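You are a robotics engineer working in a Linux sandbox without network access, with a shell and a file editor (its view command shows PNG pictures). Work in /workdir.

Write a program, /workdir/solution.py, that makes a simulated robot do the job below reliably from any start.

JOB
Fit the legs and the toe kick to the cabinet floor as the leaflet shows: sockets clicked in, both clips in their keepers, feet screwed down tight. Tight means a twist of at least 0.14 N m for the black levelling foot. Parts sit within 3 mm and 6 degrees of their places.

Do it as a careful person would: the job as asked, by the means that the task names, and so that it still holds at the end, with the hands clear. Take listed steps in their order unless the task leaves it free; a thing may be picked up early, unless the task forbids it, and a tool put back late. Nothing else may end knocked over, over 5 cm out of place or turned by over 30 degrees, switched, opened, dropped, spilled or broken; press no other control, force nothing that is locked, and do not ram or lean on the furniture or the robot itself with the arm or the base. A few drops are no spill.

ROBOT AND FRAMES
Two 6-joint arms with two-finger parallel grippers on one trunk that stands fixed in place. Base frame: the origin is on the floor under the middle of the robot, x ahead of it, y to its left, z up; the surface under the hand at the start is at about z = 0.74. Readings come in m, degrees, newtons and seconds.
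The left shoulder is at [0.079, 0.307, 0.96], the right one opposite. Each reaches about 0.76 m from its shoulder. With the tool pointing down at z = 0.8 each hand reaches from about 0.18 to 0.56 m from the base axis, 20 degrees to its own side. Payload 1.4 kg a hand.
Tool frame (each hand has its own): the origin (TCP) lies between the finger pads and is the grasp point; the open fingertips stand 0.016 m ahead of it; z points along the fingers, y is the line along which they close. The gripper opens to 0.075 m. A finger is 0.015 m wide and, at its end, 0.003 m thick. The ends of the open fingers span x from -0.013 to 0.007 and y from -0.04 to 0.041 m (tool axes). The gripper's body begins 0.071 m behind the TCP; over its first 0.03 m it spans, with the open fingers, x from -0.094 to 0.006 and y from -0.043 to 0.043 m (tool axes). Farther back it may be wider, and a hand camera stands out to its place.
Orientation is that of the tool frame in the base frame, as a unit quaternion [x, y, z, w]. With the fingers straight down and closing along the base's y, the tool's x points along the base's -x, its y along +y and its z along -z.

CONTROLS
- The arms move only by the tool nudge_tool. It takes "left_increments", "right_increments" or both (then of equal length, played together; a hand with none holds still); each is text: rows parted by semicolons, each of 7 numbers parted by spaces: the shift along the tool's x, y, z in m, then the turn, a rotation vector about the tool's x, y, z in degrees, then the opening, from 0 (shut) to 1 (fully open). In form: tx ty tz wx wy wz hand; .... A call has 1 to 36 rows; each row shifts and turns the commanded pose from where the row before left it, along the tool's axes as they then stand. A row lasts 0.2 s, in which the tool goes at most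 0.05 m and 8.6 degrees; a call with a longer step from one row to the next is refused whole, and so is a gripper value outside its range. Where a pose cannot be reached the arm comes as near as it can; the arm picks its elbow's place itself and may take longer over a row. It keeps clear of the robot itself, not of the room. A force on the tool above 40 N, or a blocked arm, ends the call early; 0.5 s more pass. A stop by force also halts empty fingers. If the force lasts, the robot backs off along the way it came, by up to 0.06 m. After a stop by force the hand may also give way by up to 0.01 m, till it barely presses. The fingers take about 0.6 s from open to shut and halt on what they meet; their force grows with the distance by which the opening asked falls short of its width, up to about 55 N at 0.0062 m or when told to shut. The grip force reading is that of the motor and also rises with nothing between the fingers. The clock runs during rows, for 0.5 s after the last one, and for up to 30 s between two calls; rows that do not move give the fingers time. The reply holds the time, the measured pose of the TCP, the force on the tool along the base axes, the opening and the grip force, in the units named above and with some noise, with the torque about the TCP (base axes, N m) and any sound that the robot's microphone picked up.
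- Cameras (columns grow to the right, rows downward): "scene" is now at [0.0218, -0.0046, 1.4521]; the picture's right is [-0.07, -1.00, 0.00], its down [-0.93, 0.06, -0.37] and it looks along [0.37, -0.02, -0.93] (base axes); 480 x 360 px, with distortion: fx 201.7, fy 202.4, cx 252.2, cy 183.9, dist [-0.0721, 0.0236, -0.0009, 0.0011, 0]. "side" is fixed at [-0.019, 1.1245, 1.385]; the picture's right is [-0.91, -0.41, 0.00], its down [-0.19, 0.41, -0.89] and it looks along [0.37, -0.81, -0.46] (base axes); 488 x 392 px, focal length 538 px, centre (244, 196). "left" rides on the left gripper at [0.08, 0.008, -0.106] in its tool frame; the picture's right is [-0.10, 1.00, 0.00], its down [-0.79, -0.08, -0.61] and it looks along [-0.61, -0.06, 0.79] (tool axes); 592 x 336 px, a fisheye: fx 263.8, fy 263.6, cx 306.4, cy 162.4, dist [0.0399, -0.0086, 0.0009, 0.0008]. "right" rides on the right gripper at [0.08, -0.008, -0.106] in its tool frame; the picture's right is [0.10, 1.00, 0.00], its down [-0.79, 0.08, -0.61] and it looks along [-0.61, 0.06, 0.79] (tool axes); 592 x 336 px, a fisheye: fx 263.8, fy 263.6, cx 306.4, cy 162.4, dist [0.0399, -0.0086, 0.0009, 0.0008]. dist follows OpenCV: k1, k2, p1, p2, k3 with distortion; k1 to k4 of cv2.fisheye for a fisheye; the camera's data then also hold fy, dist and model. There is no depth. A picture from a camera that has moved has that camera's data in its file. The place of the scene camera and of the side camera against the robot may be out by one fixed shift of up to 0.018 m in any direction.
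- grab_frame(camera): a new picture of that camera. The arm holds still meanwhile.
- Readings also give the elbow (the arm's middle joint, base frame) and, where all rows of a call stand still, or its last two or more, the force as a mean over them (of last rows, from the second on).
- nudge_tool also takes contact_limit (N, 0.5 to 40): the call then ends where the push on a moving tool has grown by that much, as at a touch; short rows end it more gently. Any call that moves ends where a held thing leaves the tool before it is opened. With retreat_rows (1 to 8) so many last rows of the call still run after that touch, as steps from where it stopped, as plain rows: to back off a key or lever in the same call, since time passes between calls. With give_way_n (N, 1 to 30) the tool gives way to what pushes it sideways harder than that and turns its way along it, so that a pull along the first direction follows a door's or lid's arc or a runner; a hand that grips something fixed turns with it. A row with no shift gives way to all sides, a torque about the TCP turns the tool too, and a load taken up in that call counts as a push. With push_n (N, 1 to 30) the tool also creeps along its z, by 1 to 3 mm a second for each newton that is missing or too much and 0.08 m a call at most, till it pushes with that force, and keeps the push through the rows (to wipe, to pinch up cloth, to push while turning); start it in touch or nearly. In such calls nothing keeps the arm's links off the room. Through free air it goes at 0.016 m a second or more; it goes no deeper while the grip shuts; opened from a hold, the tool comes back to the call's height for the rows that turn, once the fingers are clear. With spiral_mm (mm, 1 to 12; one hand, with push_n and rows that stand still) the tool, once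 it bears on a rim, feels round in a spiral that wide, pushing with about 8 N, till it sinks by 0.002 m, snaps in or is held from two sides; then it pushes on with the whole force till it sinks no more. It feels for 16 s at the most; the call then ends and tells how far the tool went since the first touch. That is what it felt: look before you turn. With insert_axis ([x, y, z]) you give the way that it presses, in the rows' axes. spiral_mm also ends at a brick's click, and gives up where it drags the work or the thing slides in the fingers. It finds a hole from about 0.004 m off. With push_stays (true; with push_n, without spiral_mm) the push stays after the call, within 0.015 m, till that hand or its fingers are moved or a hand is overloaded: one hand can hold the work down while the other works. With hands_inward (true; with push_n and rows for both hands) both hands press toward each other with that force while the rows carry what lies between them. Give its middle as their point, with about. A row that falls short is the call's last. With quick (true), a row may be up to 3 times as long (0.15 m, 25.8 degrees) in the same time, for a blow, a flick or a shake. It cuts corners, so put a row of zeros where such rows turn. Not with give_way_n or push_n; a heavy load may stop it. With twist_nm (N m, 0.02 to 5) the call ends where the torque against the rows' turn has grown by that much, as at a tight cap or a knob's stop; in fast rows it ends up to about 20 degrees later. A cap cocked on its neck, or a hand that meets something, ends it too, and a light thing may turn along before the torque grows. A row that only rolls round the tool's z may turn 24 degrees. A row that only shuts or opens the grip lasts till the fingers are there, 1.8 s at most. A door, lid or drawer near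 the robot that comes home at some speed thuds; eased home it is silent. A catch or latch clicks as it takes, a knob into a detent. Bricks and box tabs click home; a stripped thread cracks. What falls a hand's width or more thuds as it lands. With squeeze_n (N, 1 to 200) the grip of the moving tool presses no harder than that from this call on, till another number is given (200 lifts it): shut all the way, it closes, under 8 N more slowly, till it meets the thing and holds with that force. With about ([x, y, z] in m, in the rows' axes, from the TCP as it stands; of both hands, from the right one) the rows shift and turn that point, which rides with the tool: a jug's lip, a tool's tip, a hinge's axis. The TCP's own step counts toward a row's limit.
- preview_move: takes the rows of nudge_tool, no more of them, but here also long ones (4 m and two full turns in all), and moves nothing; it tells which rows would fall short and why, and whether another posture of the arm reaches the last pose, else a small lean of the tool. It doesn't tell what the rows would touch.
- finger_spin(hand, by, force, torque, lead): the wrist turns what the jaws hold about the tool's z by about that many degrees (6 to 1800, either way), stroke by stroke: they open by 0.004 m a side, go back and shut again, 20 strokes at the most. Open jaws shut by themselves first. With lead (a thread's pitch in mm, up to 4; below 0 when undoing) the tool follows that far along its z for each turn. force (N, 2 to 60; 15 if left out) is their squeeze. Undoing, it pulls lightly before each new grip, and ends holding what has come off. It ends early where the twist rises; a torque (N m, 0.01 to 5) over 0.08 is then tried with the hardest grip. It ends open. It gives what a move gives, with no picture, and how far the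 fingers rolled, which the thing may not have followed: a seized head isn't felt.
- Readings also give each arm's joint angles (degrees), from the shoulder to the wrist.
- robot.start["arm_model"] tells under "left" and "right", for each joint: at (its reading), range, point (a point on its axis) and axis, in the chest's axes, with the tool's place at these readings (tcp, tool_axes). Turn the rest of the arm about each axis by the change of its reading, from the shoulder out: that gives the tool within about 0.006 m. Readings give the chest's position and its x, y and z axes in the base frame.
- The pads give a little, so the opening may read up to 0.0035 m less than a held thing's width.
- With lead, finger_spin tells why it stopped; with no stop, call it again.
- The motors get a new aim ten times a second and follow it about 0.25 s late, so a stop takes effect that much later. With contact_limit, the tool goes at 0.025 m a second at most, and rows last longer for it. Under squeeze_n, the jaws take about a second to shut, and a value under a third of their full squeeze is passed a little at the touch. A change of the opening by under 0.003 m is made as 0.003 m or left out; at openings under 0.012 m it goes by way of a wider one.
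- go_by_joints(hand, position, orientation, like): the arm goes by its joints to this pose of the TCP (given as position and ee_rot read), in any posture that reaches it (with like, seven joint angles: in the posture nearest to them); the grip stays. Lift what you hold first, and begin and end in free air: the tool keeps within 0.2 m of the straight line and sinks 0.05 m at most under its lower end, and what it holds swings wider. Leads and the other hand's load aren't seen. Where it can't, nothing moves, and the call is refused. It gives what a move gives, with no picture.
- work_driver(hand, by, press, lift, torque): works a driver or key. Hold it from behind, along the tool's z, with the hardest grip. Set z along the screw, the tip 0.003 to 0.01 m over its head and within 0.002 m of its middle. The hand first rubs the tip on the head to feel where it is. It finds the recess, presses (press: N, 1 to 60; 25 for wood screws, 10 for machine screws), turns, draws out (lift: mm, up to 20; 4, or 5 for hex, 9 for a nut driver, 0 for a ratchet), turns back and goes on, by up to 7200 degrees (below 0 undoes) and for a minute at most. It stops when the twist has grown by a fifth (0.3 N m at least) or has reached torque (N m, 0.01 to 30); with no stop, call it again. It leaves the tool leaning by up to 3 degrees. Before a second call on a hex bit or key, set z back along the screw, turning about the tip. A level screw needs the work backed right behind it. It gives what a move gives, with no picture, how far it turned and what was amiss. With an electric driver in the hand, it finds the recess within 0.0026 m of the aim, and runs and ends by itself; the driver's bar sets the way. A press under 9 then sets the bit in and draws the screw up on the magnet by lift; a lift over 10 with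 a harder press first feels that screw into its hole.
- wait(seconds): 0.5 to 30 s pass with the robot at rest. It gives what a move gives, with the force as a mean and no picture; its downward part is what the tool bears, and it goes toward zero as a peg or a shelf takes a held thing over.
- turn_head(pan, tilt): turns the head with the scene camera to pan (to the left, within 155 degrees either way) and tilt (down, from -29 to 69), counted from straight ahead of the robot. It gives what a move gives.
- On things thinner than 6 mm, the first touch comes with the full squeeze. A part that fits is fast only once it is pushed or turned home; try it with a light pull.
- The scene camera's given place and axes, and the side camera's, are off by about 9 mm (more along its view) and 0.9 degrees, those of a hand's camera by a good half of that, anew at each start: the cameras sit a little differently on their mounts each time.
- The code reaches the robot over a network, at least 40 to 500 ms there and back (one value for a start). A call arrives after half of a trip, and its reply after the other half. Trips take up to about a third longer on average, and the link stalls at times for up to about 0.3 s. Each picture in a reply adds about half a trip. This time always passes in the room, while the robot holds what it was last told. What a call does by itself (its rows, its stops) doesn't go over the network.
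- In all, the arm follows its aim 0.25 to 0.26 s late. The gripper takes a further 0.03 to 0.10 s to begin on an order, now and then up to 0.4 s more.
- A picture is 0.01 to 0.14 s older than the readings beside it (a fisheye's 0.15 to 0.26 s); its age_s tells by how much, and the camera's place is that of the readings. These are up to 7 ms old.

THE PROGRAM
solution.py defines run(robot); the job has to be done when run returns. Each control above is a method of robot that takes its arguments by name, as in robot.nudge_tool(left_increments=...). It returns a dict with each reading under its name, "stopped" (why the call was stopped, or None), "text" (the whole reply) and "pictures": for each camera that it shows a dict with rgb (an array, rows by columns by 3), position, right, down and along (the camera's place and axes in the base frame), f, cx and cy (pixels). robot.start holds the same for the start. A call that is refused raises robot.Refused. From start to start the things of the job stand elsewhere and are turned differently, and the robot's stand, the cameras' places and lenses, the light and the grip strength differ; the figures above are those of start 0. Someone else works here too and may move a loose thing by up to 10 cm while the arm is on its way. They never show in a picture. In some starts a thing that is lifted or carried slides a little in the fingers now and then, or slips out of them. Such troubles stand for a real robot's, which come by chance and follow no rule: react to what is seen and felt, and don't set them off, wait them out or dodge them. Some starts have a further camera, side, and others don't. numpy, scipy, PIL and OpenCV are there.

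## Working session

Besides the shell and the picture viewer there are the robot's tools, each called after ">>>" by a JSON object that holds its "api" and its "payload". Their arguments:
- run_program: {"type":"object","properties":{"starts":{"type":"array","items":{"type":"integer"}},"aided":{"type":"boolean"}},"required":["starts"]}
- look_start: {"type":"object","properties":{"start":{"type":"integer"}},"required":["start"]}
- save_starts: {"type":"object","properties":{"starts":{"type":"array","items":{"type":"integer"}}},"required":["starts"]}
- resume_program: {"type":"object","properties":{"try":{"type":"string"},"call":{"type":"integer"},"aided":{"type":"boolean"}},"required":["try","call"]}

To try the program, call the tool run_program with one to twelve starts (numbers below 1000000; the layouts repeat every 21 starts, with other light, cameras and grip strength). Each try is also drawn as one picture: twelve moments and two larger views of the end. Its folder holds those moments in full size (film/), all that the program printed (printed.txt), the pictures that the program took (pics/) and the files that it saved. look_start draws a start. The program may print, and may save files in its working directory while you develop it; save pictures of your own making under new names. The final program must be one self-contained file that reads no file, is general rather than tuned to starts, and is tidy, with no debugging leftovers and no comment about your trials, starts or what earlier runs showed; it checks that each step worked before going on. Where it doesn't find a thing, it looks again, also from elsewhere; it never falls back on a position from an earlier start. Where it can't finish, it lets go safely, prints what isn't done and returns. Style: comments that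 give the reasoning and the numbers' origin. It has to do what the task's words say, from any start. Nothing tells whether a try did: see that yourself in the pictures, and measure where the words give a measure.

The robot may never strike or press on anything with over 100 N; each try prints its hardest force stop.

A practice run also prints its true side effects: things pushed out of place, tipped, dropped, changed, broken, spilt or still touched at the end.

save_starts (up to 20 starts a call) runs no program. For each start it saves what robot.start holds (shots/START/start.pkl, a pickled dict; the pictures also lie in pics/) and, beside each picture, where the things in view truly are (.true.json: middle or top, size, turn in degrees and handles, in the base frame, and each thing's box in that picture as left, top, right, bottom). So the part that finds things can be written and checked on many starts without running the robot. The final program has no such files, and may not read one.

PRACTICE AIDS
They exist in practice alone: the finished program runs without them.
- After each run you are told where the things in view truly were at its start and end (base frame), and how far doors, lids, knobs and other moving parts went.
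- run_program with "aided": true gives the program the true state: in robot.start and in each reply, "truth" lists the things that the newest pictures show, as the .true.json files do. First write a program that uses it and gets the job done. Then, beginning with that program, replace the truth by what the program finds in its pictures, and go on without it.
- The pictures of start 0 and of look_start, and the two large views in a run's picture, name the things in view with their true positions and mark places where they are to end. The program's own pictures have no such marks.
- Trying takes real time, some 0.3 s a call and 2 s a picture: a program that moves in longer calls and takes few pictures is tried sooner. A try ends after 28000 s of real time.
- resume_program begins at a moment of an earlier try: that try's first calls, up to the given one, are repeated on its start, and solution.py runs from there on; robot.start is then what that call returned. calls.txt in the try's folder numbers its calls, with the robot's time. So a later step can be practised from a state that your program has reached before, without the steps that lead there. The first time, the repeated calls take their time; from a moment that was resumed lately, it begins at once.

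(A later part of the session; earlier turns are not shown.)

```bash
cd /workdir && sed -n 345,700p src/p9_job.py
```

```text
    def fit_socket(self, seat):
        socket = self.bring(SOCKETS, seat)
        self.snapped = False
        self.push_home(socket, self.enter(socket, seat, (0, 3.5)), 33)
        if not self.snapped:
            raise Trouble("the socket does not click in")
        self.let_go(socket, self.calibration)

    def fit_leg(self, seat):
        leg = self.bring(LEGS, seat)
        self.snapped = False
        self.push_home(leg, self.enter(leg, seat, (0,)), 9)
        self.let_go(leg, self.calibration)

    def fit_board(self, seat):
        """Nothing guides the board, so it is put down by sight, measured, and set again until
        its keepers stand under the tongues' places; these have 1.5 mm of play."""
        for _ in range(6):
            board = self.in_seat(BOARDS, seat) or self.place_board(seat)
            self.measure_board(board)
            # Along the board a clip can make up for more by turning, and a fitted one proves it right.
            limits = [[0.003] * 2 if self.in_seat(CLIPS, X) else [0.0022, 0.0015] for X in self.seats(CLIPS)]
            if (self.keeper_errors(board, seat) < limits).all():
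                return
            board.hand_to(None)
        raise Trouble("the toe kick does not come to stand in its place")

    def keeper_errors(self, board, seat):
        """How far each keeper is from its place, along the board and across it."""
        return np.abs(carry(inverse(self.panel) @ board.pose, KEEPERS) - carry(seat, KEEPERS))[:, :2]

    def place_board(self, seat):
        near = any(gap(t.pose, self.panel @ seat)[0] < 0.02 and gap(t.pose, self.panel @ seat)[1] < 6
                   for t in self.loose(BOARDS))
        if near:
            # Lifted only a little, it may even have a clip in a keeper.
            move = self.approach(lambda: self.plan(BOARDS, self.panel @ seat))
            self.grasp(move, 0.008)
        board = move.thing if near else self.bring(BOARDS, seat)
        for clip in self.things:
            clip.done &= clip.kind is not CLIPS
        self.line_up(board, seat, 0.005 if near else 0.008, 0.002)
        arm, goal = board.holder, self.line_up(board, seat, 0.005, 0.0012, 0.5)
        self.lower(board, 0.02)
        # Each landing is a millimetre off at random. The motors tell by how much, so the board
        # hops until one is good.
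        for _ in range(14):
            if (self.keeper_errors(board, seat) < (0.0012, 0.0007)).all():
                break
            aim = arm.nudged(0.6 * arm.off(goal, board.tip) * [1, 1, 0, 0, 0, 1], board.tip)
            arm.send([shift(0.011 * UP) @ arm.aim, *(shift(h * UP) @ aim for h in mm(11, 11, 7, 3, 0))], rest=2)
        self.let_go(board, self.calibration)
        return board

    def fit_clip(self, seat):
        """Slide the ring down its leg; if the tongue lands on the keeper's rim, turn a little."""
        board, clip = self.in_seat(BOARDS, self.seats(BOARDS)[0]), self.bring(CLIPS, seat)
        x, y, _ = min(carry(inverse(seat) @ board.X, KEEPERS), key=norm)
        arm, goal = clip.holder, self.enter(clip, seat @ rot(2, np.clip(np.degrees(x / -y), -2, 2)), (2.5,))
        # Only a board that has stayed in its place has the tongue in its keeper.
        board.done = False
        arm.work(clip.tip, [(shift(h * UP) @ goal, -UP) for h in (0.045, 0.035, 0.025, 0.017)], rest=0)
        for turn in (0, 2, -2, 4, -4):
            turned = goal @ clip.X @ rot(2, turn) @ inverse(clip.X)
            arm.work(clip.tip, [(shift(h * UP) @ turned, -f * UP)
                                for h, f in ((0.015, 0), (0.011, 1), (0.008, 1), (0.005, 1), (0.002, 2), (0, 3))], rest=2)
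            if -arm.off(goal, clip.tip)[2] < 0.004:
                return self.let_go(clip, self.calibration)
            arm.work(clip.tip, [(shift(h * UP) @ turned, 0 * UP) for h in (0.01, 0.016)])
        raise Trouble("the clip's tongue does not go into its keeper")

    def fit_foot(self, seat):
        """Stand the stud in the leg, where it sinks 5 mm before it meets the thread."""
        foot = self.bring(FEET, seat)
        self.enter(foot, seat, (2.5,), 0.005)
        foot.holder.send([shift(0.001 * UP) @ foot.holder.aim])
        self.let_go(foot, self.calibration)
        foot.X = seat @ shift((FEET.stroke - 0.005) * UP)

    # -- screwing

    def screw_down(self, foot, seat):
        """Turn the foot down stroke by stroke, with the arm and grasp that sweep farthest."""
        obstacles = Obstacles(self.heights([foot]))
        sweep = min((Sweep(arm, seat, grasp, obstacles) for arm in self.arms.values()
                     for grasp in FEET.grasps[(tilt(FEET.grasps) > 125) & (FEET.costs == 0)]), key=lambda sweep: sweep.cost)
        arm, first, height = sweep.arm, sweep.headings[0], (foot.X - seat)[2, 3]
        if len(sweep.headings) < 3:
            raise Trouble("no hand can turn the foot")
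        arm.travel(sweep.pose(first, 0.04), FULL_OPENING)
        view = self.picture(arm.name)
        if not self.measure(foot, view) or norm((foot.X - seat)[:2, 3]) > 0.006:
            self.check(foot, seat @ shift(height * UP), 0.006, 12)
        arm.settle(sweep.pose(first, height + 0.018), sweep.tip, 0.002, 2, tries=2)
        unseen = 360
        for _ in range(int(2400 / np.ptp(sweep.headings))):
            arm.settle(sweep.pose(first, height), sweep.tip, tries=3)
            if unseen > 180:
                # A look now and then tells whether the thread draws the foot down as it should.
                height, unseen = self.foot_height(foot, sweep, height), 0
                arm.settle(sweep.pose(first, height), sweep.tip, tries=2)
            arm.anchor(sweep.pose(first, height))
            tight, now, height = self.stroke(sweep, height)
            if tight:
                height = self.foot_height(foot, sweep, height)
                self.withdraw(arm)
                if height > 0.0025:
                    raise Trouble("the foot jams before it is down")
                return
            arm.work(sweep.tip, [(sweep.pose(p, height), 0 * UP) for p in sweep.way(now, first)])
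            unseen += first - now
        raise Trouble("the foot does not come tight")

    def foot_height(self, foot, sweep, expected):
        """How far the foot stands above its seat, seen from between the open fingers."""
        foot.X, foot.cov = sweep.seat @ shift(expected * UP), spread((1.5, 1.5, 0.5), (0.5, 0.5, 0))
        self.measure(foot, self.picture(sweep.arm.name))
        return max(0, (foot.X - sweep.seat)[2, 3])

    def stroke(self, sweep, height):
        """Grip, turn and open. Whether the foot came tight, and the heading and height reached."""
        arm, first, now = sweep.arm, sweep.headings[0], sweep.headings[0]

        def sunk(heading):
            return max(0, height - (first - heading) / 360 * PITCH)

        def turn(headings, push, **options):
            return arm.work(sweep.tip, [(sweep.pose(p, sunk(p)), -push * UP) for p in headings], **options)

        def tighten():
            """Against the thread's end each further degree adds about 0.1 N m."""
            for more in np.arange(1.5, 14, 1.5):
                turn([now - more], 1, rest=2, squeeze_n=28)
                if arm.torque[2] > TIGHT and arm.send([], rest=3) and arm.torque[2] > TIGHT:
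                    return True
            return False

        # The thread ends abruptly. The pads, squeezing 14 N, slip at about 0.5 N m and so spare
        # it; the stop on twist, which friction can also set off, keeps the slipping short.
        arm.send([], 0, rest=2, squeeze_n=14)
        tight = False
        for limit in (0.07, 0.14, 0.25):
            if abs(arm.width - FEET.widths[0]) > 0.005:
                break
            stopped = turn(sweep.way(now, sweep.headings[-1]), 2, twist_nm=limit)["short"]
            now = sweep.reached()
            tight = (stopped or arm.torque[2] > 0.2) and tighten()
            now = sweep.reached()
            if tight or not stopped:
                break
            arm.send([], rest=1, squeeze_n=14)
        # The fingers open while they still twist, so that nothing turns the foot back.
        arm.send([], ROUND_THE_FOOT, rest=3)
        return tight, now, sunk(now)

    # -- checking

    def in_seat(self, kind, seat):
        return next((thing for thing in self.things if thing.kind is kind and thing.holder is self.calibration
                     and norm((thing.X - seat)[:2, 3]) < 0.04), None)

    def measure(self, thing, view):
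        """Measure a fitted part against the panel."""
        return self.see_panel(view) and self.see(view, thing, spread(1, 1), spread(4, 6), least=0.45)

    def check(self, thing, seat, within, degrees):
        """See that a part is in its place; if it is not, it counts as loose again."""
        def pictures():
            # The hand that has just let go sees it from above, unless the board is in the way.
            for arm in self.arms.values():
                if norm(arm.pose[:3, 3] - thing.middle) < 0.1 and thing.kind is not CLIPS:
                    yield self.picture(arm.name)
            yield from self.views(thing.middle, 0.09, thing)

        seen = 0
        for view in pictures():
            if self.measure(thing, view):
                X = min(inverse(seat) @ thing.X @ thing.kind.alike, key=lambda X: gap(X, LEVEL)[1])
                angle = tilt(X) if thing.kind in (LEGS, FEET) else gap(X, LEVEL)[1]
                # Seen from above, a height is only half as sure as a place.
                off = (carry(X, thing.kind.shape.middle) - thing.kind.shape.middle) * [1, 1, 0.6]
                if norm(off) < within and angle < degrees:
                    return
                seen += 1
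        thing.hand_to(None)
        if not seen:
            self.things.remove(thing)
        raise Trouble(f"the {thing.kind.name} is not in its place")

    def measure_board(self, board):
        """Look across both ends of the board."""
        for end in carry(self.panel, mm((-150, -85, 30), (150, -85, 30))):
            if not any(self.see_standing(view, board) for view in self.views(end, 0.1, count=2, facing=self.panel[:3, 1])):
                self.things.remove(board)
                raise Trouble("the toe kick is not where it was put")


# --------------------------------------------------------------------------------------- job

class Job(Fitter):
    def open_steps(self):
        """The seats whose part is not yet fitted and checked, in the leaflet's order. Far seats
        come first, as the hand has to lean over the near ones to reach them."""
        return [(kind, seat) for kind in LEAFLET_ORDER
                for seat in sorted(self.seats(kind), key=lambda X: -(self.panel @ X)[0, 3])
                if not getattr(self.in_seat(kind, seat), "done", False)]

    def prepare(self):
        self.inspect()
        self.search(self.missing)
        self.gather()

    def make_reachable(self):
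        """Fingers can only hold the toe kick upright, and so they reach less far than for the rest."""
        for _ in range(3):
            way = self.panel_way()
            if way is None:
                return
            self.draw_panel(way)

    def restore_panel(self):
        """Put the panel back; it stops 15 mm short, as the leaflet may stand right behind."""
        for _ in range(3):
            way = (self.panel_start - self.panel)[:3, 3] * [1, 1, 0]
            if way[0] < 0.03:
                return
            self.push_panel(way - 0.015 * unit(way))
        raise Trouble("the panel does not go back to its place")

    def step(self, kind, seat):
        # The panel lies loose and creeps a little under each push.
        self.calibration.loosen_panel(0.5, 0.1)
        if kind is LEGS and not any(thing.kind is LEGS and thing.done for thing in self.things):
            self.make_reachable()
        if kind is BOARDS or self.in_seat(kind, seat) is None:
            {SOCKETS: self.fit_socket, LEGS: self.fit_leg, BOARDS: self.fit_board,
             CLIPS: self.fit_clip, FEET: self.fit_foot}[kind](seat)
        thing = self.in_seat(kind, seat)
        if kind is FEET:
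            self.screw_down(thing, seat)
        elif kind is not BOARDS:
            # The job allows 3 mm and 6 degrees. A socket that has clicked can be nowhere else.
            self.check(thing, seat, *((0.005, 8) if kind is SOCKETS else (0.0027, 5.5)))
        if kind not in (BOARDS, CLIPS):
            thing.X = seat
        thing.done = True

    def recover(self):
        """Open empty hands before they move, and take stock before a held part is put down."""
        for arm in self.arms.values():
            if arm.load is None and not arm.opening:
                arm.send([], max(arm.width + GAPE, 0.04), rest=3)
        # With the long board a hand cannot get out of the head's view.
        if all(thing.holder not in self.arms.values() for thing in self.things if thing.kind is BOARDS):
            self.look_round()
        for arm in self.arms.values():
            if arm.load:
                self.set_down(self.plan_aside(arm.load))

    def attempt(self, action, *arguments):
        """Whether an action goes through. Whatever stops it, the hands must stay in control."""
        try:
            action(*arguments)
            return True
        except Exception as trouble:
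            self.note(trouble)
            return False

    def note(self, trouble):
        print(f"Setback: {trouble}.")
        self.intent = None
        for arm in self.arms.values():
            if not arm.parked:
                arm.mishaps.append(arm.pose)

    def work(self):
        """Go on with the first open step; after a mishap take stock and try again."""
        self.panel_start = self.panel
        setbacks, fewest, in_order = 0, np.inf, self.attempt(self.prepare)
        while self.open_steps() and setbacks < 10:
            setbacks += 1
            if len(self.open_steps()) < fewest:
                setbacks, fewest = 0, len(self.open_steps())
                for arm in self.arms.values():
                    arm.mishaps.clear()
            in_order = (in_order or self.attempt(self.recover)) and self.attempt(self.step, *self.open_steps()[0])
        if not self.open_steps() and not any(self.attempt(self.restore_panel) for _ in range(2)):
            print("Not done: the panel lies nearer to the robot than it did.")

    def clear_away(self, arm):
        """What is still held is stood on whatever lies under it, never dropped."""
        if arm.load:
            self.lower(arm.load, 0.3)
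            self.let_go(arm.load, None)
        elif not arm.parked:
            arm.send([], max(arm.width, arm.opening, 0.064), rest=3)
            arm.send([shift(0.03 * UP) @ arm.read_pose])
        arm.park()

    def finish(self):
        if any(arm.load for arm in self.arms.values()):
            self.attempt(self.recover)
        for arm in self.arms.values():
            if not any(self.attempt(self.clear_away, arm) for _ in range(3)):
                print(f"Not done: the {arm.name} hand is not back at the robot's side.")
        for kind, seat in self.open_steps():
            print(f"Not done: the {kind.name} at {np.round(seat[:2, 3], 3)} m from the panel's middle.")


def run(robot):
    job = Job(robot)
    # What the head does not make out straight ahead, it may when turned.
    if not any(job.attempt(job.begin, pan) for pan in (0, 15, -15)):
        print("Not done: anything, as the table could not be made out.")
        return
    job.work()
    job.finish()
```

```bash
cd /workdir && cat src/p5_world.py
```

```text
# ------------------------------------------------------------------------------- calibration

class Calibration:
    """A Kalman filter over all that is off: for each arm its base, its joints' fixed errors,
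    their errors that come and go with the posture, and the camera's mount; the head camera's
    mount; and the panel's pose. It also stands for the panel as the holder of fitted parts."""

    SIZE = 60
    FIXED = {"left": slice(0, 6), "right": slice(24, 30)}
    PASSING = {"left": slice(6, 12), "right": slice(30, 36)}
    BASE = {"left": slice(12, 18), "right": slice(36, 42)}
    MOUNT = {"left": slice(18, 24), "right": slice(42, 48), "scene": slice(48, 54)}
    PLACE = slice(54, 60)
    # Degrees. The task gives 2 to 6 at the fingertips; nearly all of it sits in the wrist.
    FIXED_SPREAD = np.array([0.5, 0.6, 0.6, 3, 3, 3])
    PASSING_SPREAD = np.array([0.07, 0.1, 0.1, 0.18, 0.18, 0.18])

    def __init__(self):
        self.x, self.P, self.panel = np.zeros(self.SIZE), np.zeros((self.SIZE,) * 2), None
        self.last_joints = {}
        for name in SIDES:
            self.restart(self.FIXED[name], np.diag(self.FIXED_SPREAD ** 2))
            self.restart(self.PASSING[name], np.diag(self.PASSING_SPREAD ** 2))
            self.restart(self.BASE[name], spread((12, 4, 4), (0.4, 0.5, 0.2)))
            self.restart(self.MOUNT[name], spread((3, 3, 6), 0.4))
        self.restart(self.MOUNT["scene"], spread((9, 9, 14), 0.9))

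    def restart(self, part, cov):
        self.x[part] = self.P[part] = self.P[:, part] = 0
        self.P[part, part] = cov

    def set_panel(self, X):
        self.panel = X
        self.restart(self.PLACE, spread((20, 20, 1), (0.1, 0.1, 3)))

    def loosen_panel(self, millimetres, degrees):
        self.P[self.PLACE, self.PLACE] += spread((millimetres, millimetres, 0), (0, 0, degrees))

    @property
    def pose(self):
        return self.panel @ twist(self.x[self.PLACE])

    def offsets(self, name, x=None):
        x = self.x if x is None else x
        return x[self.FIXED[name]] + x[self.PASSING[name]]

    def base(self, name, x=None):
        at = shoulder(SIDES[name])
        return shift(at) @ twist((self.x if x is None else x)[self.BASE[name]]) @ shift(-at)

    def correction(self, name, q, x=None):
        """What turns a pose as read into the true one."""
        read, true = tool_at(SIDES[name], [q, q + self.offsets(name, x)])
        return self.base(name, x) @ true @ inverse(read)

    def mounted(self, view, x=None):
        return view.given @ twist((self.x if x is None else x)[self.MOUNT[view.name]])

    def camera(self, view, x=None):
        if view.name not in SIDES:
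            return self.mounted(view, x)
        return self.correction(view.name, view.joints, x) @ self.mounted(view, x)

    def panel_in(self, view, x):
        return inverse(self.camera(view, x)) @ self.panel @ twist(x[self.PLACE])

    def base_in(self, view, x):
        return inverse(self.camera(view, x))

    def tool_in(self, view, x=None):
        return inverse(self.mounted(view, x)) @ view.tool

    def moved(self, name, q):
        """The passing errors are forgotten over some 30 degrees of travel."""
        keep = np.exp(-0.02 - norm(q - self.last_joints.get(name, q)) / 30)
        part = self.PASSING[name]
        self.last_joints[name] = q
        self.x[part] *= keep
        self.P[part] *= keep
        self.P[:, part] *= keep
        self.P[part, part] += (1 - keep ** 2) * np.diag(self.PASSING_SPREAD ** 2)

    def linear(self, predict, view, x):
        X, H = predict(view, x), np.zeros((6, self.SIZE))
        parts = [table[view.name] for table in (self.FIXED, self.PASSING, self.BASE, self.MOUNT)
                 if view.name in table]
        for k in np.r_[(*parts, self.PLACE)]:
            D = inverse(X) @ predict(view, x + 1e-6 * np.eye(self.SIZE)[k])
            H[:, k] = D[[0, 1, 2, 2, 0, 1], [3, 3, 3, 1, 2, 0]] / 1e-6
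        return X, H

    def expect(self, predict, view):
        """The pose in the camera that predict gives, and its covariance."""
        X, H = self.linear(predict, view, self.x)
        return X, H @ self.P @ H.T

    def learn(self, predict, view, fit):
        # Neighbouring edge points share their errors, hence half the information and a floor.
        noise = np.linalg.inv(fit.info / 2 + np.eye(6)) + spread_in(spread(0.15, 0.04), fit.X)
        X, cov = self.expect(predict, view)
        miss = untwist(inverse(X) @ fit.X)
        if view.name in SIDES and miss @ np.linalg.solve(cov + noise, miss) > 20:
            # A surprise: under load or at full stretch the joints give way by up to a degree.
            part = self.PASSING[view.name]
            self.P[part, part] += np.diag((5 * self.PASSING_SPREAD) ** 2)
        x = self.x
        for _ in range(3):
            X, H = self.linear(predict, view, x)
            gain = self.P @ H.T @ np.linalg.inv(H @ self.P @ H.T + noise)
            before, x = x, self.x + gain @ (untwist(inverse(X) @ fit.X) + H @ (x - self.x))
            if np.abs(H @ (x - before)).max() < 0.005:
                break
        rest = np.eye(self.SIZE) - gain @ H
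        self.x, self.P = x, rest @ self.P @ rest.T + gain @ noise @ gain.T
        view.pose = self.camera(view)


# ------------------------------------------------------------------------------- height maps
# Seen from above, in cells of 2 mm; rows run along x.

CELL, MAP_CORNER, MAP_SHAPE = 0.002, np.array([-0.1, -0.85]), (575, 850)
MAP_XY = MAP_CORNER + CELL * np.stack(np.indices(MAP_SHAPE), -1)
# The slab that carries the arms; it can overhang the table.
PLATFORM = Shape([box((-74, 166), (-430, 430), (797, 857), BLACK)], DARK)
ARM_BASES = Shape([Tube(1000 * shoulder(side)[:2], 58, (857, 1040), BLACK) for side in SIDES.values()], DARK)


def cells(points):
    k = ((points[..., :2] - MAP_CORNER) / CELL + 0.5).astype(np.int32)
    return np.clip(k[..., 0], 0, MAP_SHAPE[0] - 1), np.clip(k[..., 1], 0, MAP_SHAPE[1] - 1)


def largest(mask):
    _, labels, stats, _ = cv2.connectedComponentsWithStats(mask.astype(np.uint8))
    return labels == 1 + stats[1:, cv2.CC_STAT_AREA].argmax() if len(stats) > 1 else labels > 0


def filled(mask):
    """The convex hull of a mask."""
    out = np.zeros(mask.shape, np.uint8)
    if mask.any():
        cv2.fillConvexPoly(out, cv2.convexHull(cv2.findNonZero(mask.astype(np.uint8))), 1)
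    return out > 0


def stamp(heights, shape, X):
    """Raise a height map to the tops of a shape's solids."""
    for solid in shape.solids:
        points = carry(X, solid.points)
        hull = cv2.convexHull(np.stack(cells(points)[::-1], -1))
        x, y, w, h = cv2.boundingRect(hull)
        patch = cv2.fillConvexPoly(np.zeros((h, w), np.float32), hull - np.int32([x, y]),
                                   float(points[:, 2].max()))
        np.maximum(heights[y:y + h, x:x + w], patch, out=heights[y:y + h, x:x + w])


class Obstacles:
    """A height map, widened by each of some clearances."""

    CLEARANCES = (0.002, 0.004, 0.008, 0.014, 0.022)

    def __init__(self, heights):
        self.maps = []
        for step in np.diff((0,) + self.CLEARANCES):
            heights = cv2.dilate(heights, disc(round(step / CELL)))
            self.maps.append(heights)

    def level(self, points, margin):
        """How many of the clearances each cloud keeps while it stays a margin above the map."""
        rows, columns = cells(points)
        flat, z = rows * MAP_SHAPE[1] + columns, points[..., 2] - margin
        level, alive = np.zeros(len(points), int), np.arange(len(points))
        for heights in self.maps:
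            alive = alive[(z[alive] > heights.ravel()[flat[alive]]).all(-1)]
            level[alive] += 1
        return level


# ------------------------------------------------------------------------------------- scene

class Scene:
    """What is known of the table, and the ways to learn it from pictures."""

    def __init__(self, robot):
        self.robot, self.calibration = robot, Calibration()
        self.arms, self.things, self.mats = {}, [], {}
        self.mat = self.fixed = None
        self.numbers = itertools.count()
        self.snapped, self.last_loss = False, np.array([0.2, 0, TABLE])

    @property
    def panel(self):
        return self.calibration.pose

    def loose(self, kind=None):
        return [t for t in self.things if t.holder is None and kind in (None, t.kind)]

    def missing(self):
        return [k for k in LEAFLET_ORDER if sum(t.kind is k for t in self.things) < k.count]

    def heights(self, without=()):
        heights = self.fixed.copy()
        stamp(heights, PANEL, self.panel)
        for thing in self.things:
            if thing not in without and thing.holder in (None, self.calibration):
                stamp(heights, thing.kind.shape, thing.pose)
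        return heights

    def support(self, point):
        """Height of the level on which a thing at this point would rest."""
        x, y, _ = np.abs(carry(inverse(self.panel), point))
        return self.panel[2, 3] if x < 0.19 and y < 0.12 else TABLE

    def picture(self, name):
        arm = self.arms.get(name)
        if arm:
            # A picture is up to 0.26 s old, and a stretched arm is slow to come to rest.
            arm.call("wait", seconds=0.5 if arm.joints[2] > 45 else 2)
        view = View(self.robot.grab_frame(camera=name)["pictures"][name], self.mats.get(name))
        view.name, view.number, self.mats[name] = name, next(self.numbers), view.mat
        if arm:
            view.joints, view.tool, view.width = arm.joints, arm.read_pose, arm.width
            view.given = arm.read_pose @ arm.mount
            self.calibration.moved(name, arm.joints)
        view.pose = self.calibration.camera(view)
        return view

    def standing(self, without=()):
        """All that is known, with its pose."""
        posed = [(PLATFORM, LEVEL)] + [(t.kind.shape, t.pose) for t in self.things if t not in without]
        if self.calibration.panel is not None and PANEL not in without:
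            posed.append((PANEL, self.panel))
        return posed

    def bodies(self, view, without=()):
        """All that is known to stand in a picture, posed in its camera's frame."""
        posed = [(shape, inverse(view.pose) @ X) for shape, X in self.standing(without)]
        if view.name in SIDES:
            tool = self.calibration.tool_in(view)
            posed.append((HOUSING, tool))
            posed += [(FINGERS[s], tool @ shift([0, s * view.width / 2, 0])) for s in FINGERS]
        return [(shape, X) for shape, X in posed if carry(X, shape.middle)[2] > -shape.radius]

    # -- calibrating

    def see_fingers(self, view):
        """The fingers' place in the picture tells how the camera sits on its mount."""
        X, cov = self.calibration.expect(self.calibration.tool_in, view)
        fit = best_fit(view, finger_pair(view.width), X, cov + spread(0.3, 0.1), [(HOUSING, X)], 10)
        if fit.quality > 0.45:
            self.calibration.learn(self.calibration.tool_in, view, fit)

    def see_platform(self, view):
        """The robot's own platform tells how the head camera sits."""
        X, cov = self.calibration.expect(self.calibration.base_in, view)
        fit = max((Fit(view, PLATFORM, X, 1.5 * cov, seed=seed) for seed in range(8)), key=lambda f: f.score)
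        if fit.quality > 0.5:
            # The arms hide its ends, so the fit says little of its place along the front edge.
            fit.info = np.linalg.inv(np.linalg.inv(fit.info + np.eye(6)) + spread((0, 25, 0), 0))
            self.calibration.learn(self.calibration.base_in, view, fit)

    def fit_panel(self, view, slack=(0.3, 0.05)):
        X, cov = self.calibration.expect(self.calibration.panel_in, view)
        cov = 1.5 * cov + spread((slack[0], slack[0], 0.3), (0.05, 0.05, slack[1])) + spread_in(spread(2, 0.3), X)
        return best_fit(view, PANEL, X, cov, self.bodies(view, [PANEL]), 5, enough=0.55)

    def see_panel(self, view):
        """Calibrate on the panel, allowing for a shove if it is not where it was.
        None if too little of it can show in this picture."""
        for slack in ((0.3, 0.05), (4, 1.5)):
            fit = self.fit_panel(view, slack)
            if fit.outline.weight.sum() < 40:
                return None
            if fit.quality > 0.45 and fit.score > 0.4:
                if slack[0] > 1:
                    self.calibration.loosen_panel(*slack)
                self.calibration.learn(self.calibration.panel_in, view, fit)
                return True
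        return False

    # -- the whole table, from the head

    def from_above(self, view, layer, z):
        """A layer of the picture as a map of the level z."""
        uv = view.show(np.dstack([MAP_XY, np.full(MAP_SHAPE, z)])).astype(np.float32)
        return cv2.remap(layer.astype(np.float32), uv, None, cv2.INTER_LINEAR)

    def map_mat(self, view):
        """The mat, and the leaflet: the large white area that reaches into it from behind."""
        green = np.uint8(self.from_above(view, view.classes[MAT], TABLE) > 0.5)
        green = cv2.morphologyEx(green, cv2.MORPH_OPEN, disc(6))
        mat = filled(green & largest(cv2.dilate(green, disc(30))))
        # It may go on for some 6 cm where the platform hides it.
        hidden = self.from_above(view, view.cover([(PLATFORM, inverse(view.pose))], 3), TABLE) > 0.5
        mat |= hidden & np.roll(mat, -30, 0)
        white = (self.from_above(view, view.classes[WHITE], TABLE) > 0.5) & mat & (MAP_XY[..., 0] > 0.4)
        self.leaflet = np.uint8(filled(largest(cv2.morphologyEx(np.uint8(white), cv2.MORPH_CLOSE, disc(3)))))
        self.mat = cv2.erode(np.uint8(mat), disc(5)) > cv2.dilate(self.leaflet, disc(3))

    def find_panel(self, view):
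        """The best match of a wooden rectangle, then the way round that suits its holes."""
        wood = self.from_above(view, view.classes[WOOD], TABLE + PANEL_THICKNESS) * self.mat
        wood, matches = wood[::2, ::2].astype(np.float32), []
        for heading in range(0, 180, 3):
            x, y, _ = np.abs(carry(rot(2, -heading), grid((-240, 240), (-240, 240), (0, 0), 4))).T
            outside = np.maximum(x - 0.19, y - 0.12).reshape(121, 121)
            match = cv2.filter2D(wood, -1, np.float32(np.where(outside < 0, 1, -1.0 * (outside < 0.016))))
            matches.append((match.max(), heading, np.unravel_index(match.argmax(), match.shape)))
        _, heading, cell = max(matches)
        X = shift([*MAP_XY[::2, ::2][cell], TABLE + PANEL_THICKNESS]) @ rot(2, heading)
        holes = mm(*((x + peg, y, 0) for x, y in SOCKET_PLACES for peg in (-24, 24)))
        cov, others = spread((4, 4, 8), (0.7, 0.7, 1.5)), self.bodies(view, [PANEL, *self.things])
        fit = best_fit(view, PANEL, inverse(view.pose) @ X, cov, others)
        if self.calibration.panel is None:
            half = min(rot(2, [0, 180]),
                       key=lambda R: lookup(view.tone, view.pixels(carry(fit.X @ R, holes)))[:, 0].sum())
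        else:
            half = min(rot(2, [0, 180]), key=lambda R: gap(X @ R, self.panel)[1])
        fit = best_fit(view, PANEL, fit.X @ half, cov, others)
        if fit.quality < 0.35:
            raise Trouble("the panel is not to be seen")
        self.calibration.set_panel(X @ half)
        self.calibration.learn(self.calibration.panel_in, view, fit)

    def map_fixtures(self, view):
        """Heights of what never moves: the table, the wooden holders, the leaflet and the robot."""
        self.fixed = np.full(MAP_SHAPE, TABLE, np.float32)
        wood = view.classes[WOOD] * ~view.cover(self.bodies(view, self.loose(SOCKETS) + self.loose(FEET)), 3)
        wood = ((self.from_above(view, wood, TABLE + 0.012) > 0.5) & self.mat).astype(np.uint8)
        wood = cv2.morphologyEx(cv2.morphologyEx(wood, cv2.MORPH_OPEN, disc(3)), cv2.MORPH_CLOSE, disc(13))
        # The sockets' rack is broad and 14 mm high, the feet's channel narrow and 19 mm.
        rack = cv2.dilate(cv2.morphologyEx(wood, cv2.MORPH_OPEN, disc(14)), disc(8))
        self.fixed += wood * np.where(rack, 0.014, 0.019)
        # The leaflet leans back by about 35 degrees and is 0.25 m high. Only at its foot does
        # the map show it as wide as it is.
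        columns = np.flatnonzero(self.leaflet.any(0))
        if len(columns) > 50:
            x, y = MAP_XY[self.leaflet.argmax(0)[columns], columns][len(columns) // 4:-len(columns) // 4].T
            slope, offset = np.polyfit(y, x, 1)
            behind, along = MAP_XY @ [1, -slope] - offset + 0.004, MAP_XY @ [slope, 1]
            foot = along[(self.leaflet > 0) & (behind < 0.04)]
            within = (behind > 0) & (along > foot.min() - 0.004) & (along < foot.max() + 0.004)
            self.fixed += within * np.minimum(0.02 + 1.7 * behind, 0.3)
        stamp(self.fixed, PLATFORM, LEVEL)
        stamp(self.fixed, ARM_BASES, LEVEL)

    # -- single things

    def see(self, view, thing, *slacks, least=0.42):
        """Measure a thing near its known pose. True if the picture bears it out. A wider slack
        is tried unless a narrower one has fitted plainly, and has to fit distinctly better."""
        guess, best = inverse(view.pose) @ thing.pose, None
        held = thing.holder in self.arms.values()
        # The glossy board, and a part in the hand's shade, take on the colours around them.
        colour = 0.3 if thing.kind is BOARDS or held else 0.6
        for slack in slacks:
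            fit = best_fit(view, thing.kind.shape, guess, thing.cov + slack, self.bodies(view, [thing]), 3)
            if fit.score > least and fit.support > 15 and fit.colours()[0] > colour:
                best, least = fit, fit.score + 0.05
                if fit.score > 0.68:
                    break
        if best is None:
            return False
        # Most close views show neither end of the board, and a fitted leg cannot turn.
        if thing.kind is not BOARDS and thing.holder is not self.calibration:
            best = best.scanned(thing.kind.subtle)
        X = best.X.copy()
        if thing.kind in (SOCKETS, LEGS, CLIPS):
            # From near by, their bevelled edges make these seem 1.3 mm farther off than they are.
            X[:3, 3] -= 0.0013 * unit(carry(X, thing.kind.shape.middle))
        thing.put(view.pose @ X)
        thing.cov, thing.seen_from, thing.seen_in = best.narrowed(), norm(X[:3, 3]), view.number
        return True

    def see_standing(self, view, thing):
        """Measure a thing that is known to stand upright on the table or the panel. A view that
        shows little must not undo a better one, so it is first taken not to have moved."""
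        X = thing.pose
        thing.put(shift([*X[:2, 3], self.support(X[:3, 3])]) @ rot(2, thing.heading))
        thing.cov[2:5] = thing.cov[:, 2:5] = 0
        return self.see(view, thing, spread((0.3, 1, 0.5), (0.15, 0.15, 0.3)), spread((6, 6, 0.5), (0.15, 0.15, 3)),
                        least=0.48)

    def unhidden(self, eye, thing, bodies):
        """Which of a thing's points these bodies leave in sight of an eye."""
        points = carry(inverse(eye) @ thing.pose, thing.kind.points)
        return cast([(shape, inverse(eye) @ X) for shape, X in bodies], unit(points))[0] > norm(points) - 0.003

    def in_view(self, view, thing):
        """The share of a thing that nothing known hides and that lies inside the picture."""
        points = carry(inverse(view.pose) @ thing.pose, thing.kind.points)
        bodies = [(shape, view.pose @ X) for shape, X in self.bodies(view, [thing])]
        return (self.unhidden(view.pose, thing, bodies) & view.inside(view.pixels(points)) & (points[:, 2] > 0)).mean()

    def has_left(self, view, thing):
        """Whether a thing's place is in plain view and lacks its colour."""
        mask = view.silhouette(thing.kind.shape, inverse(view.pose) @ thing.pose) > 0
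        return self.in_view(view, thing) > 0.6 and view.likeness(thing.kind.shape)[mask].mean() < 0.45

    def resting_slack(self, thing, millimetres, degrees):
        """Doubt about a resting thing: mostly in its place and heading."""
        return spread_in(spread((millimetres, millimetres, 1.5), (1, 1, degrees)),
                         inverse(upright(thing.pose)))

    def review(self, view, wanted=None, near=0.42):
        """Measure again the loose things in plain view, and a wanted one even if it is partly
        hidden; forget those that are not there, and find those that are missing."""
        doubted = []
        for thing in sorted(self.loose(), key=lambda t: norm(t.middle - view.pose[:3, 3])):
            distance = norm(thing.middle - view.pose[:3, 3])
            shown = self.in_view(view, thing) if distance < near else 0
            if thing.kind is BOARDS:
                if shown > 0.2:
                    thing.doubts = 0 if self.see_standing(view, thing) else thing.doubts + (thing is wanted)
                if thing.doubts > 1:
                    self.things.remove(thing)
            # Kind and rest are decided anew whenever the camera has come much nearer.
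            elif shown > (0.4 if thing is wanted else 0.8) and (
                    distance < 0.7 * thing.seen_from
                    or not self.see(view, thing, self.resting_slack(thing, 2.5, 3), least=0.5)):
                self.things.remove(thing)
                doubted.append(thing)
        self.find(view, SMALL_KINDS, near)
        # Against the leaflet or the panel a part is hard to find afresh. It is kept if it still
        # fits, and for two more looks if at least its colour is still there.
        for thing in doubted:
            if all(norm(other.middle - thing.middle) > 0.035 for other in self.loose()):
                fits = self.see(view, thing, self.resting_slack(thing, 5, 8), least=0.55)
                thing.doubts = 0 if fits else thing.doubts + 1
                if fits or (thing.doubts < 3 and not self.has_left(view, thing)):
                    self.things.append(thing)
        # A leg, foot or clip that seems nearly upright is so exactly, as nothing could prop it.
        for thing in self.loose():
            if thing.seen_in == view.number and thing.kind in (LEGS, FEET, CLIPS) and tilt(thing.pose) < 9:
                middle = thing.kind.shape.middle
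                thing.put(shift(thing.middle) @ rot(2, thing.heading) @ shift(-middle))

    def find(self, view, kinds, near):
        """Explain the blobs of these kinds' colours that no known thing accounts for."""
        uv = np.dstack(np.meshgrid(*(np.arange(1.5, n, 4) for n in view.size)))
        ground = view.on_level(uv, TABLE + 0.015)
        allowed = self.mat[cells(ground)] & view.inside(uv, 0) & (norm(ground - view.pose[:3, 3]) < near + 0.15)
        allowed = np.kron(allowed, np.ones((4, 4), bool)) \
            & ~view.cover(self.bodies(view, [] if kinds == (BOARDS,) else [PANEL]), 2)
        tried = np.zeros_like(allowed)
        likeness = np.max([view.likeness(k.shape) for k in kinds], 0)
        for _ in range(24):
            mask = cv2.morphologyEx(np.uint8((likeness > 0.5) & allowed & ~tried), cv2.MORPH_OPEN,
                                    disc(3 if view.fisheye else 1))
            blob = largest(mask)
            if not blob.any():
                return
            centre = np.argwhere(blob).mean(0)[::-1]
            reach = norm(view.on_level(centre, TABLE + 0.02) - view.pose[:3, 3])
            # The smallest part, a clip on its side, shows some 900 square mm.
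            small = blob.sum() * (reach / view.focal[0]) ** 2 < 4e-4
            thing = None if small or reach > near else self.explain(view, blob, allowed, kinds)
            if thing is None:
                tried |= blob
                continue
            thing.seen_in = view.number
            self.add(thing)
            allowed &= ~view.cover([(thing.kind.shape, inverse(view.pose) @ thing.pose)], 2)
            if kinds == (BOARDS,):
                return

    def add(self, thing):
        """Two things cannot share a place; and one too many means that another has gone."""
        for old in self.loose():
            if norm(old.middle - thing.middle) < (0.06 if old.seen_from > 0.6 > thing.seen_from
                                                  and old.kind is thing.kind else 0.025):
                self.things.remove(old)
        self.things.append(thing)

    def explain(self, view, blob, allowed, kinds):
        """The kind and resting pose that best explain a blob, or a part of it."""
        x, y, w, h = cv2.boundingRect(np.uint8(blob))
        centre, to_camera = np.argwhere(blob).mean(0)[::-1], inverse(view.pose)
        floor = self.support(view.on_level(centre, TABLE + 0.03))
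        others, fits = self.bodies(view), []
        for kind in kinds:
            shape, likeness = kind.shape, view.likeness(kind.shape)
            if (likeness[blob] > 0.7).mean() < 0.15:
                continue
            pixels = view.focal[0] / norm(view.on_level(centre, floor + 0.04) - view.pose[:3, 3])
            half = int(1.25 * shape.radius * pixels) + 2
            votes = np.pad((2 * likeness - 1) * allowed, half).astype(np.float32)
            window, matches = votes[y:y + h + 2 * half, x:x + w + 2 * half], []
            for R, unusual in kind.poses(3 if kind is BOARDS else 15):
                middle = carry(R, shape.middle)

                def pose_at(uv):
                    return shift(view.on_level(uv, floor + middle[2]) - middle) @ R

                template = view.silhouette(shape, to_camera @ pose_at(centre), centre - half, (2 * half + 1,) * 2)
                match = cv2.matchTemplate(window, np.float32(template), cv2.TM_CCORR)
                _, most, _, at = cv2.minMaxLoc(match)
                matches.append((most / blob.sum() - unusual, unusual, pose_at(np.add(at, (x, y)) * 1.0)))
            chosen = []
            for value, unusual, X in sorted(matches, key=lambda m: -m[0]):
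                if len(chosen) < 4 and all(min(gap(X @ S, Y)[1] for S in kind.alike) > 22 for Y in chosen):
                    chosen.append(X)
                    fits.append((value, unusual, kind, X))
        best = None
        for value, unusual, kind, X in sorted(fits, key=lambda f: -f[0])[:7]:
            turn = 2 if kind is BOARDS else 7
            cov = spread_in(spread((3, 3, 4), (2, 2, turn)), inverse(upright(X) @ shift(kind.shape.middle)))
            fit = Fit(view, kind.shape, to_camera @ X, cov, others, 3)
            share, shown, shading = fit.colours()
            mask = view.silhouette(kind.shape, fit.X) * allowed
            value = ((2 * view.likeness(kind.shape) - 1) * mask).sum() / blob.sum()
            value = 0.7 * value + fit.score + 0.5 * share + 0.3 * shading - unusual
            # The board's glossy face may mirror the mat, but then its long edges are plain.
            sound = fit.score > 0.55 and share > 0.5 and shown > 0.4 if kind is BOARDS else \
                fit.score > 0.42 and share > 0.7 and shown > 0.55
            if sound and fit.support > 10 + 15 * view.fisheye and (best is None or value > best[0]):
                best = value, kind, fit
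        if best is None:
            return None
        kind, fit = best[1], best[2].scanned(best[1].subtle)
        return Thing(kind, view.pose @ fit.X, fit.narrowed(), norm(fit.X[:3, 3]))
```

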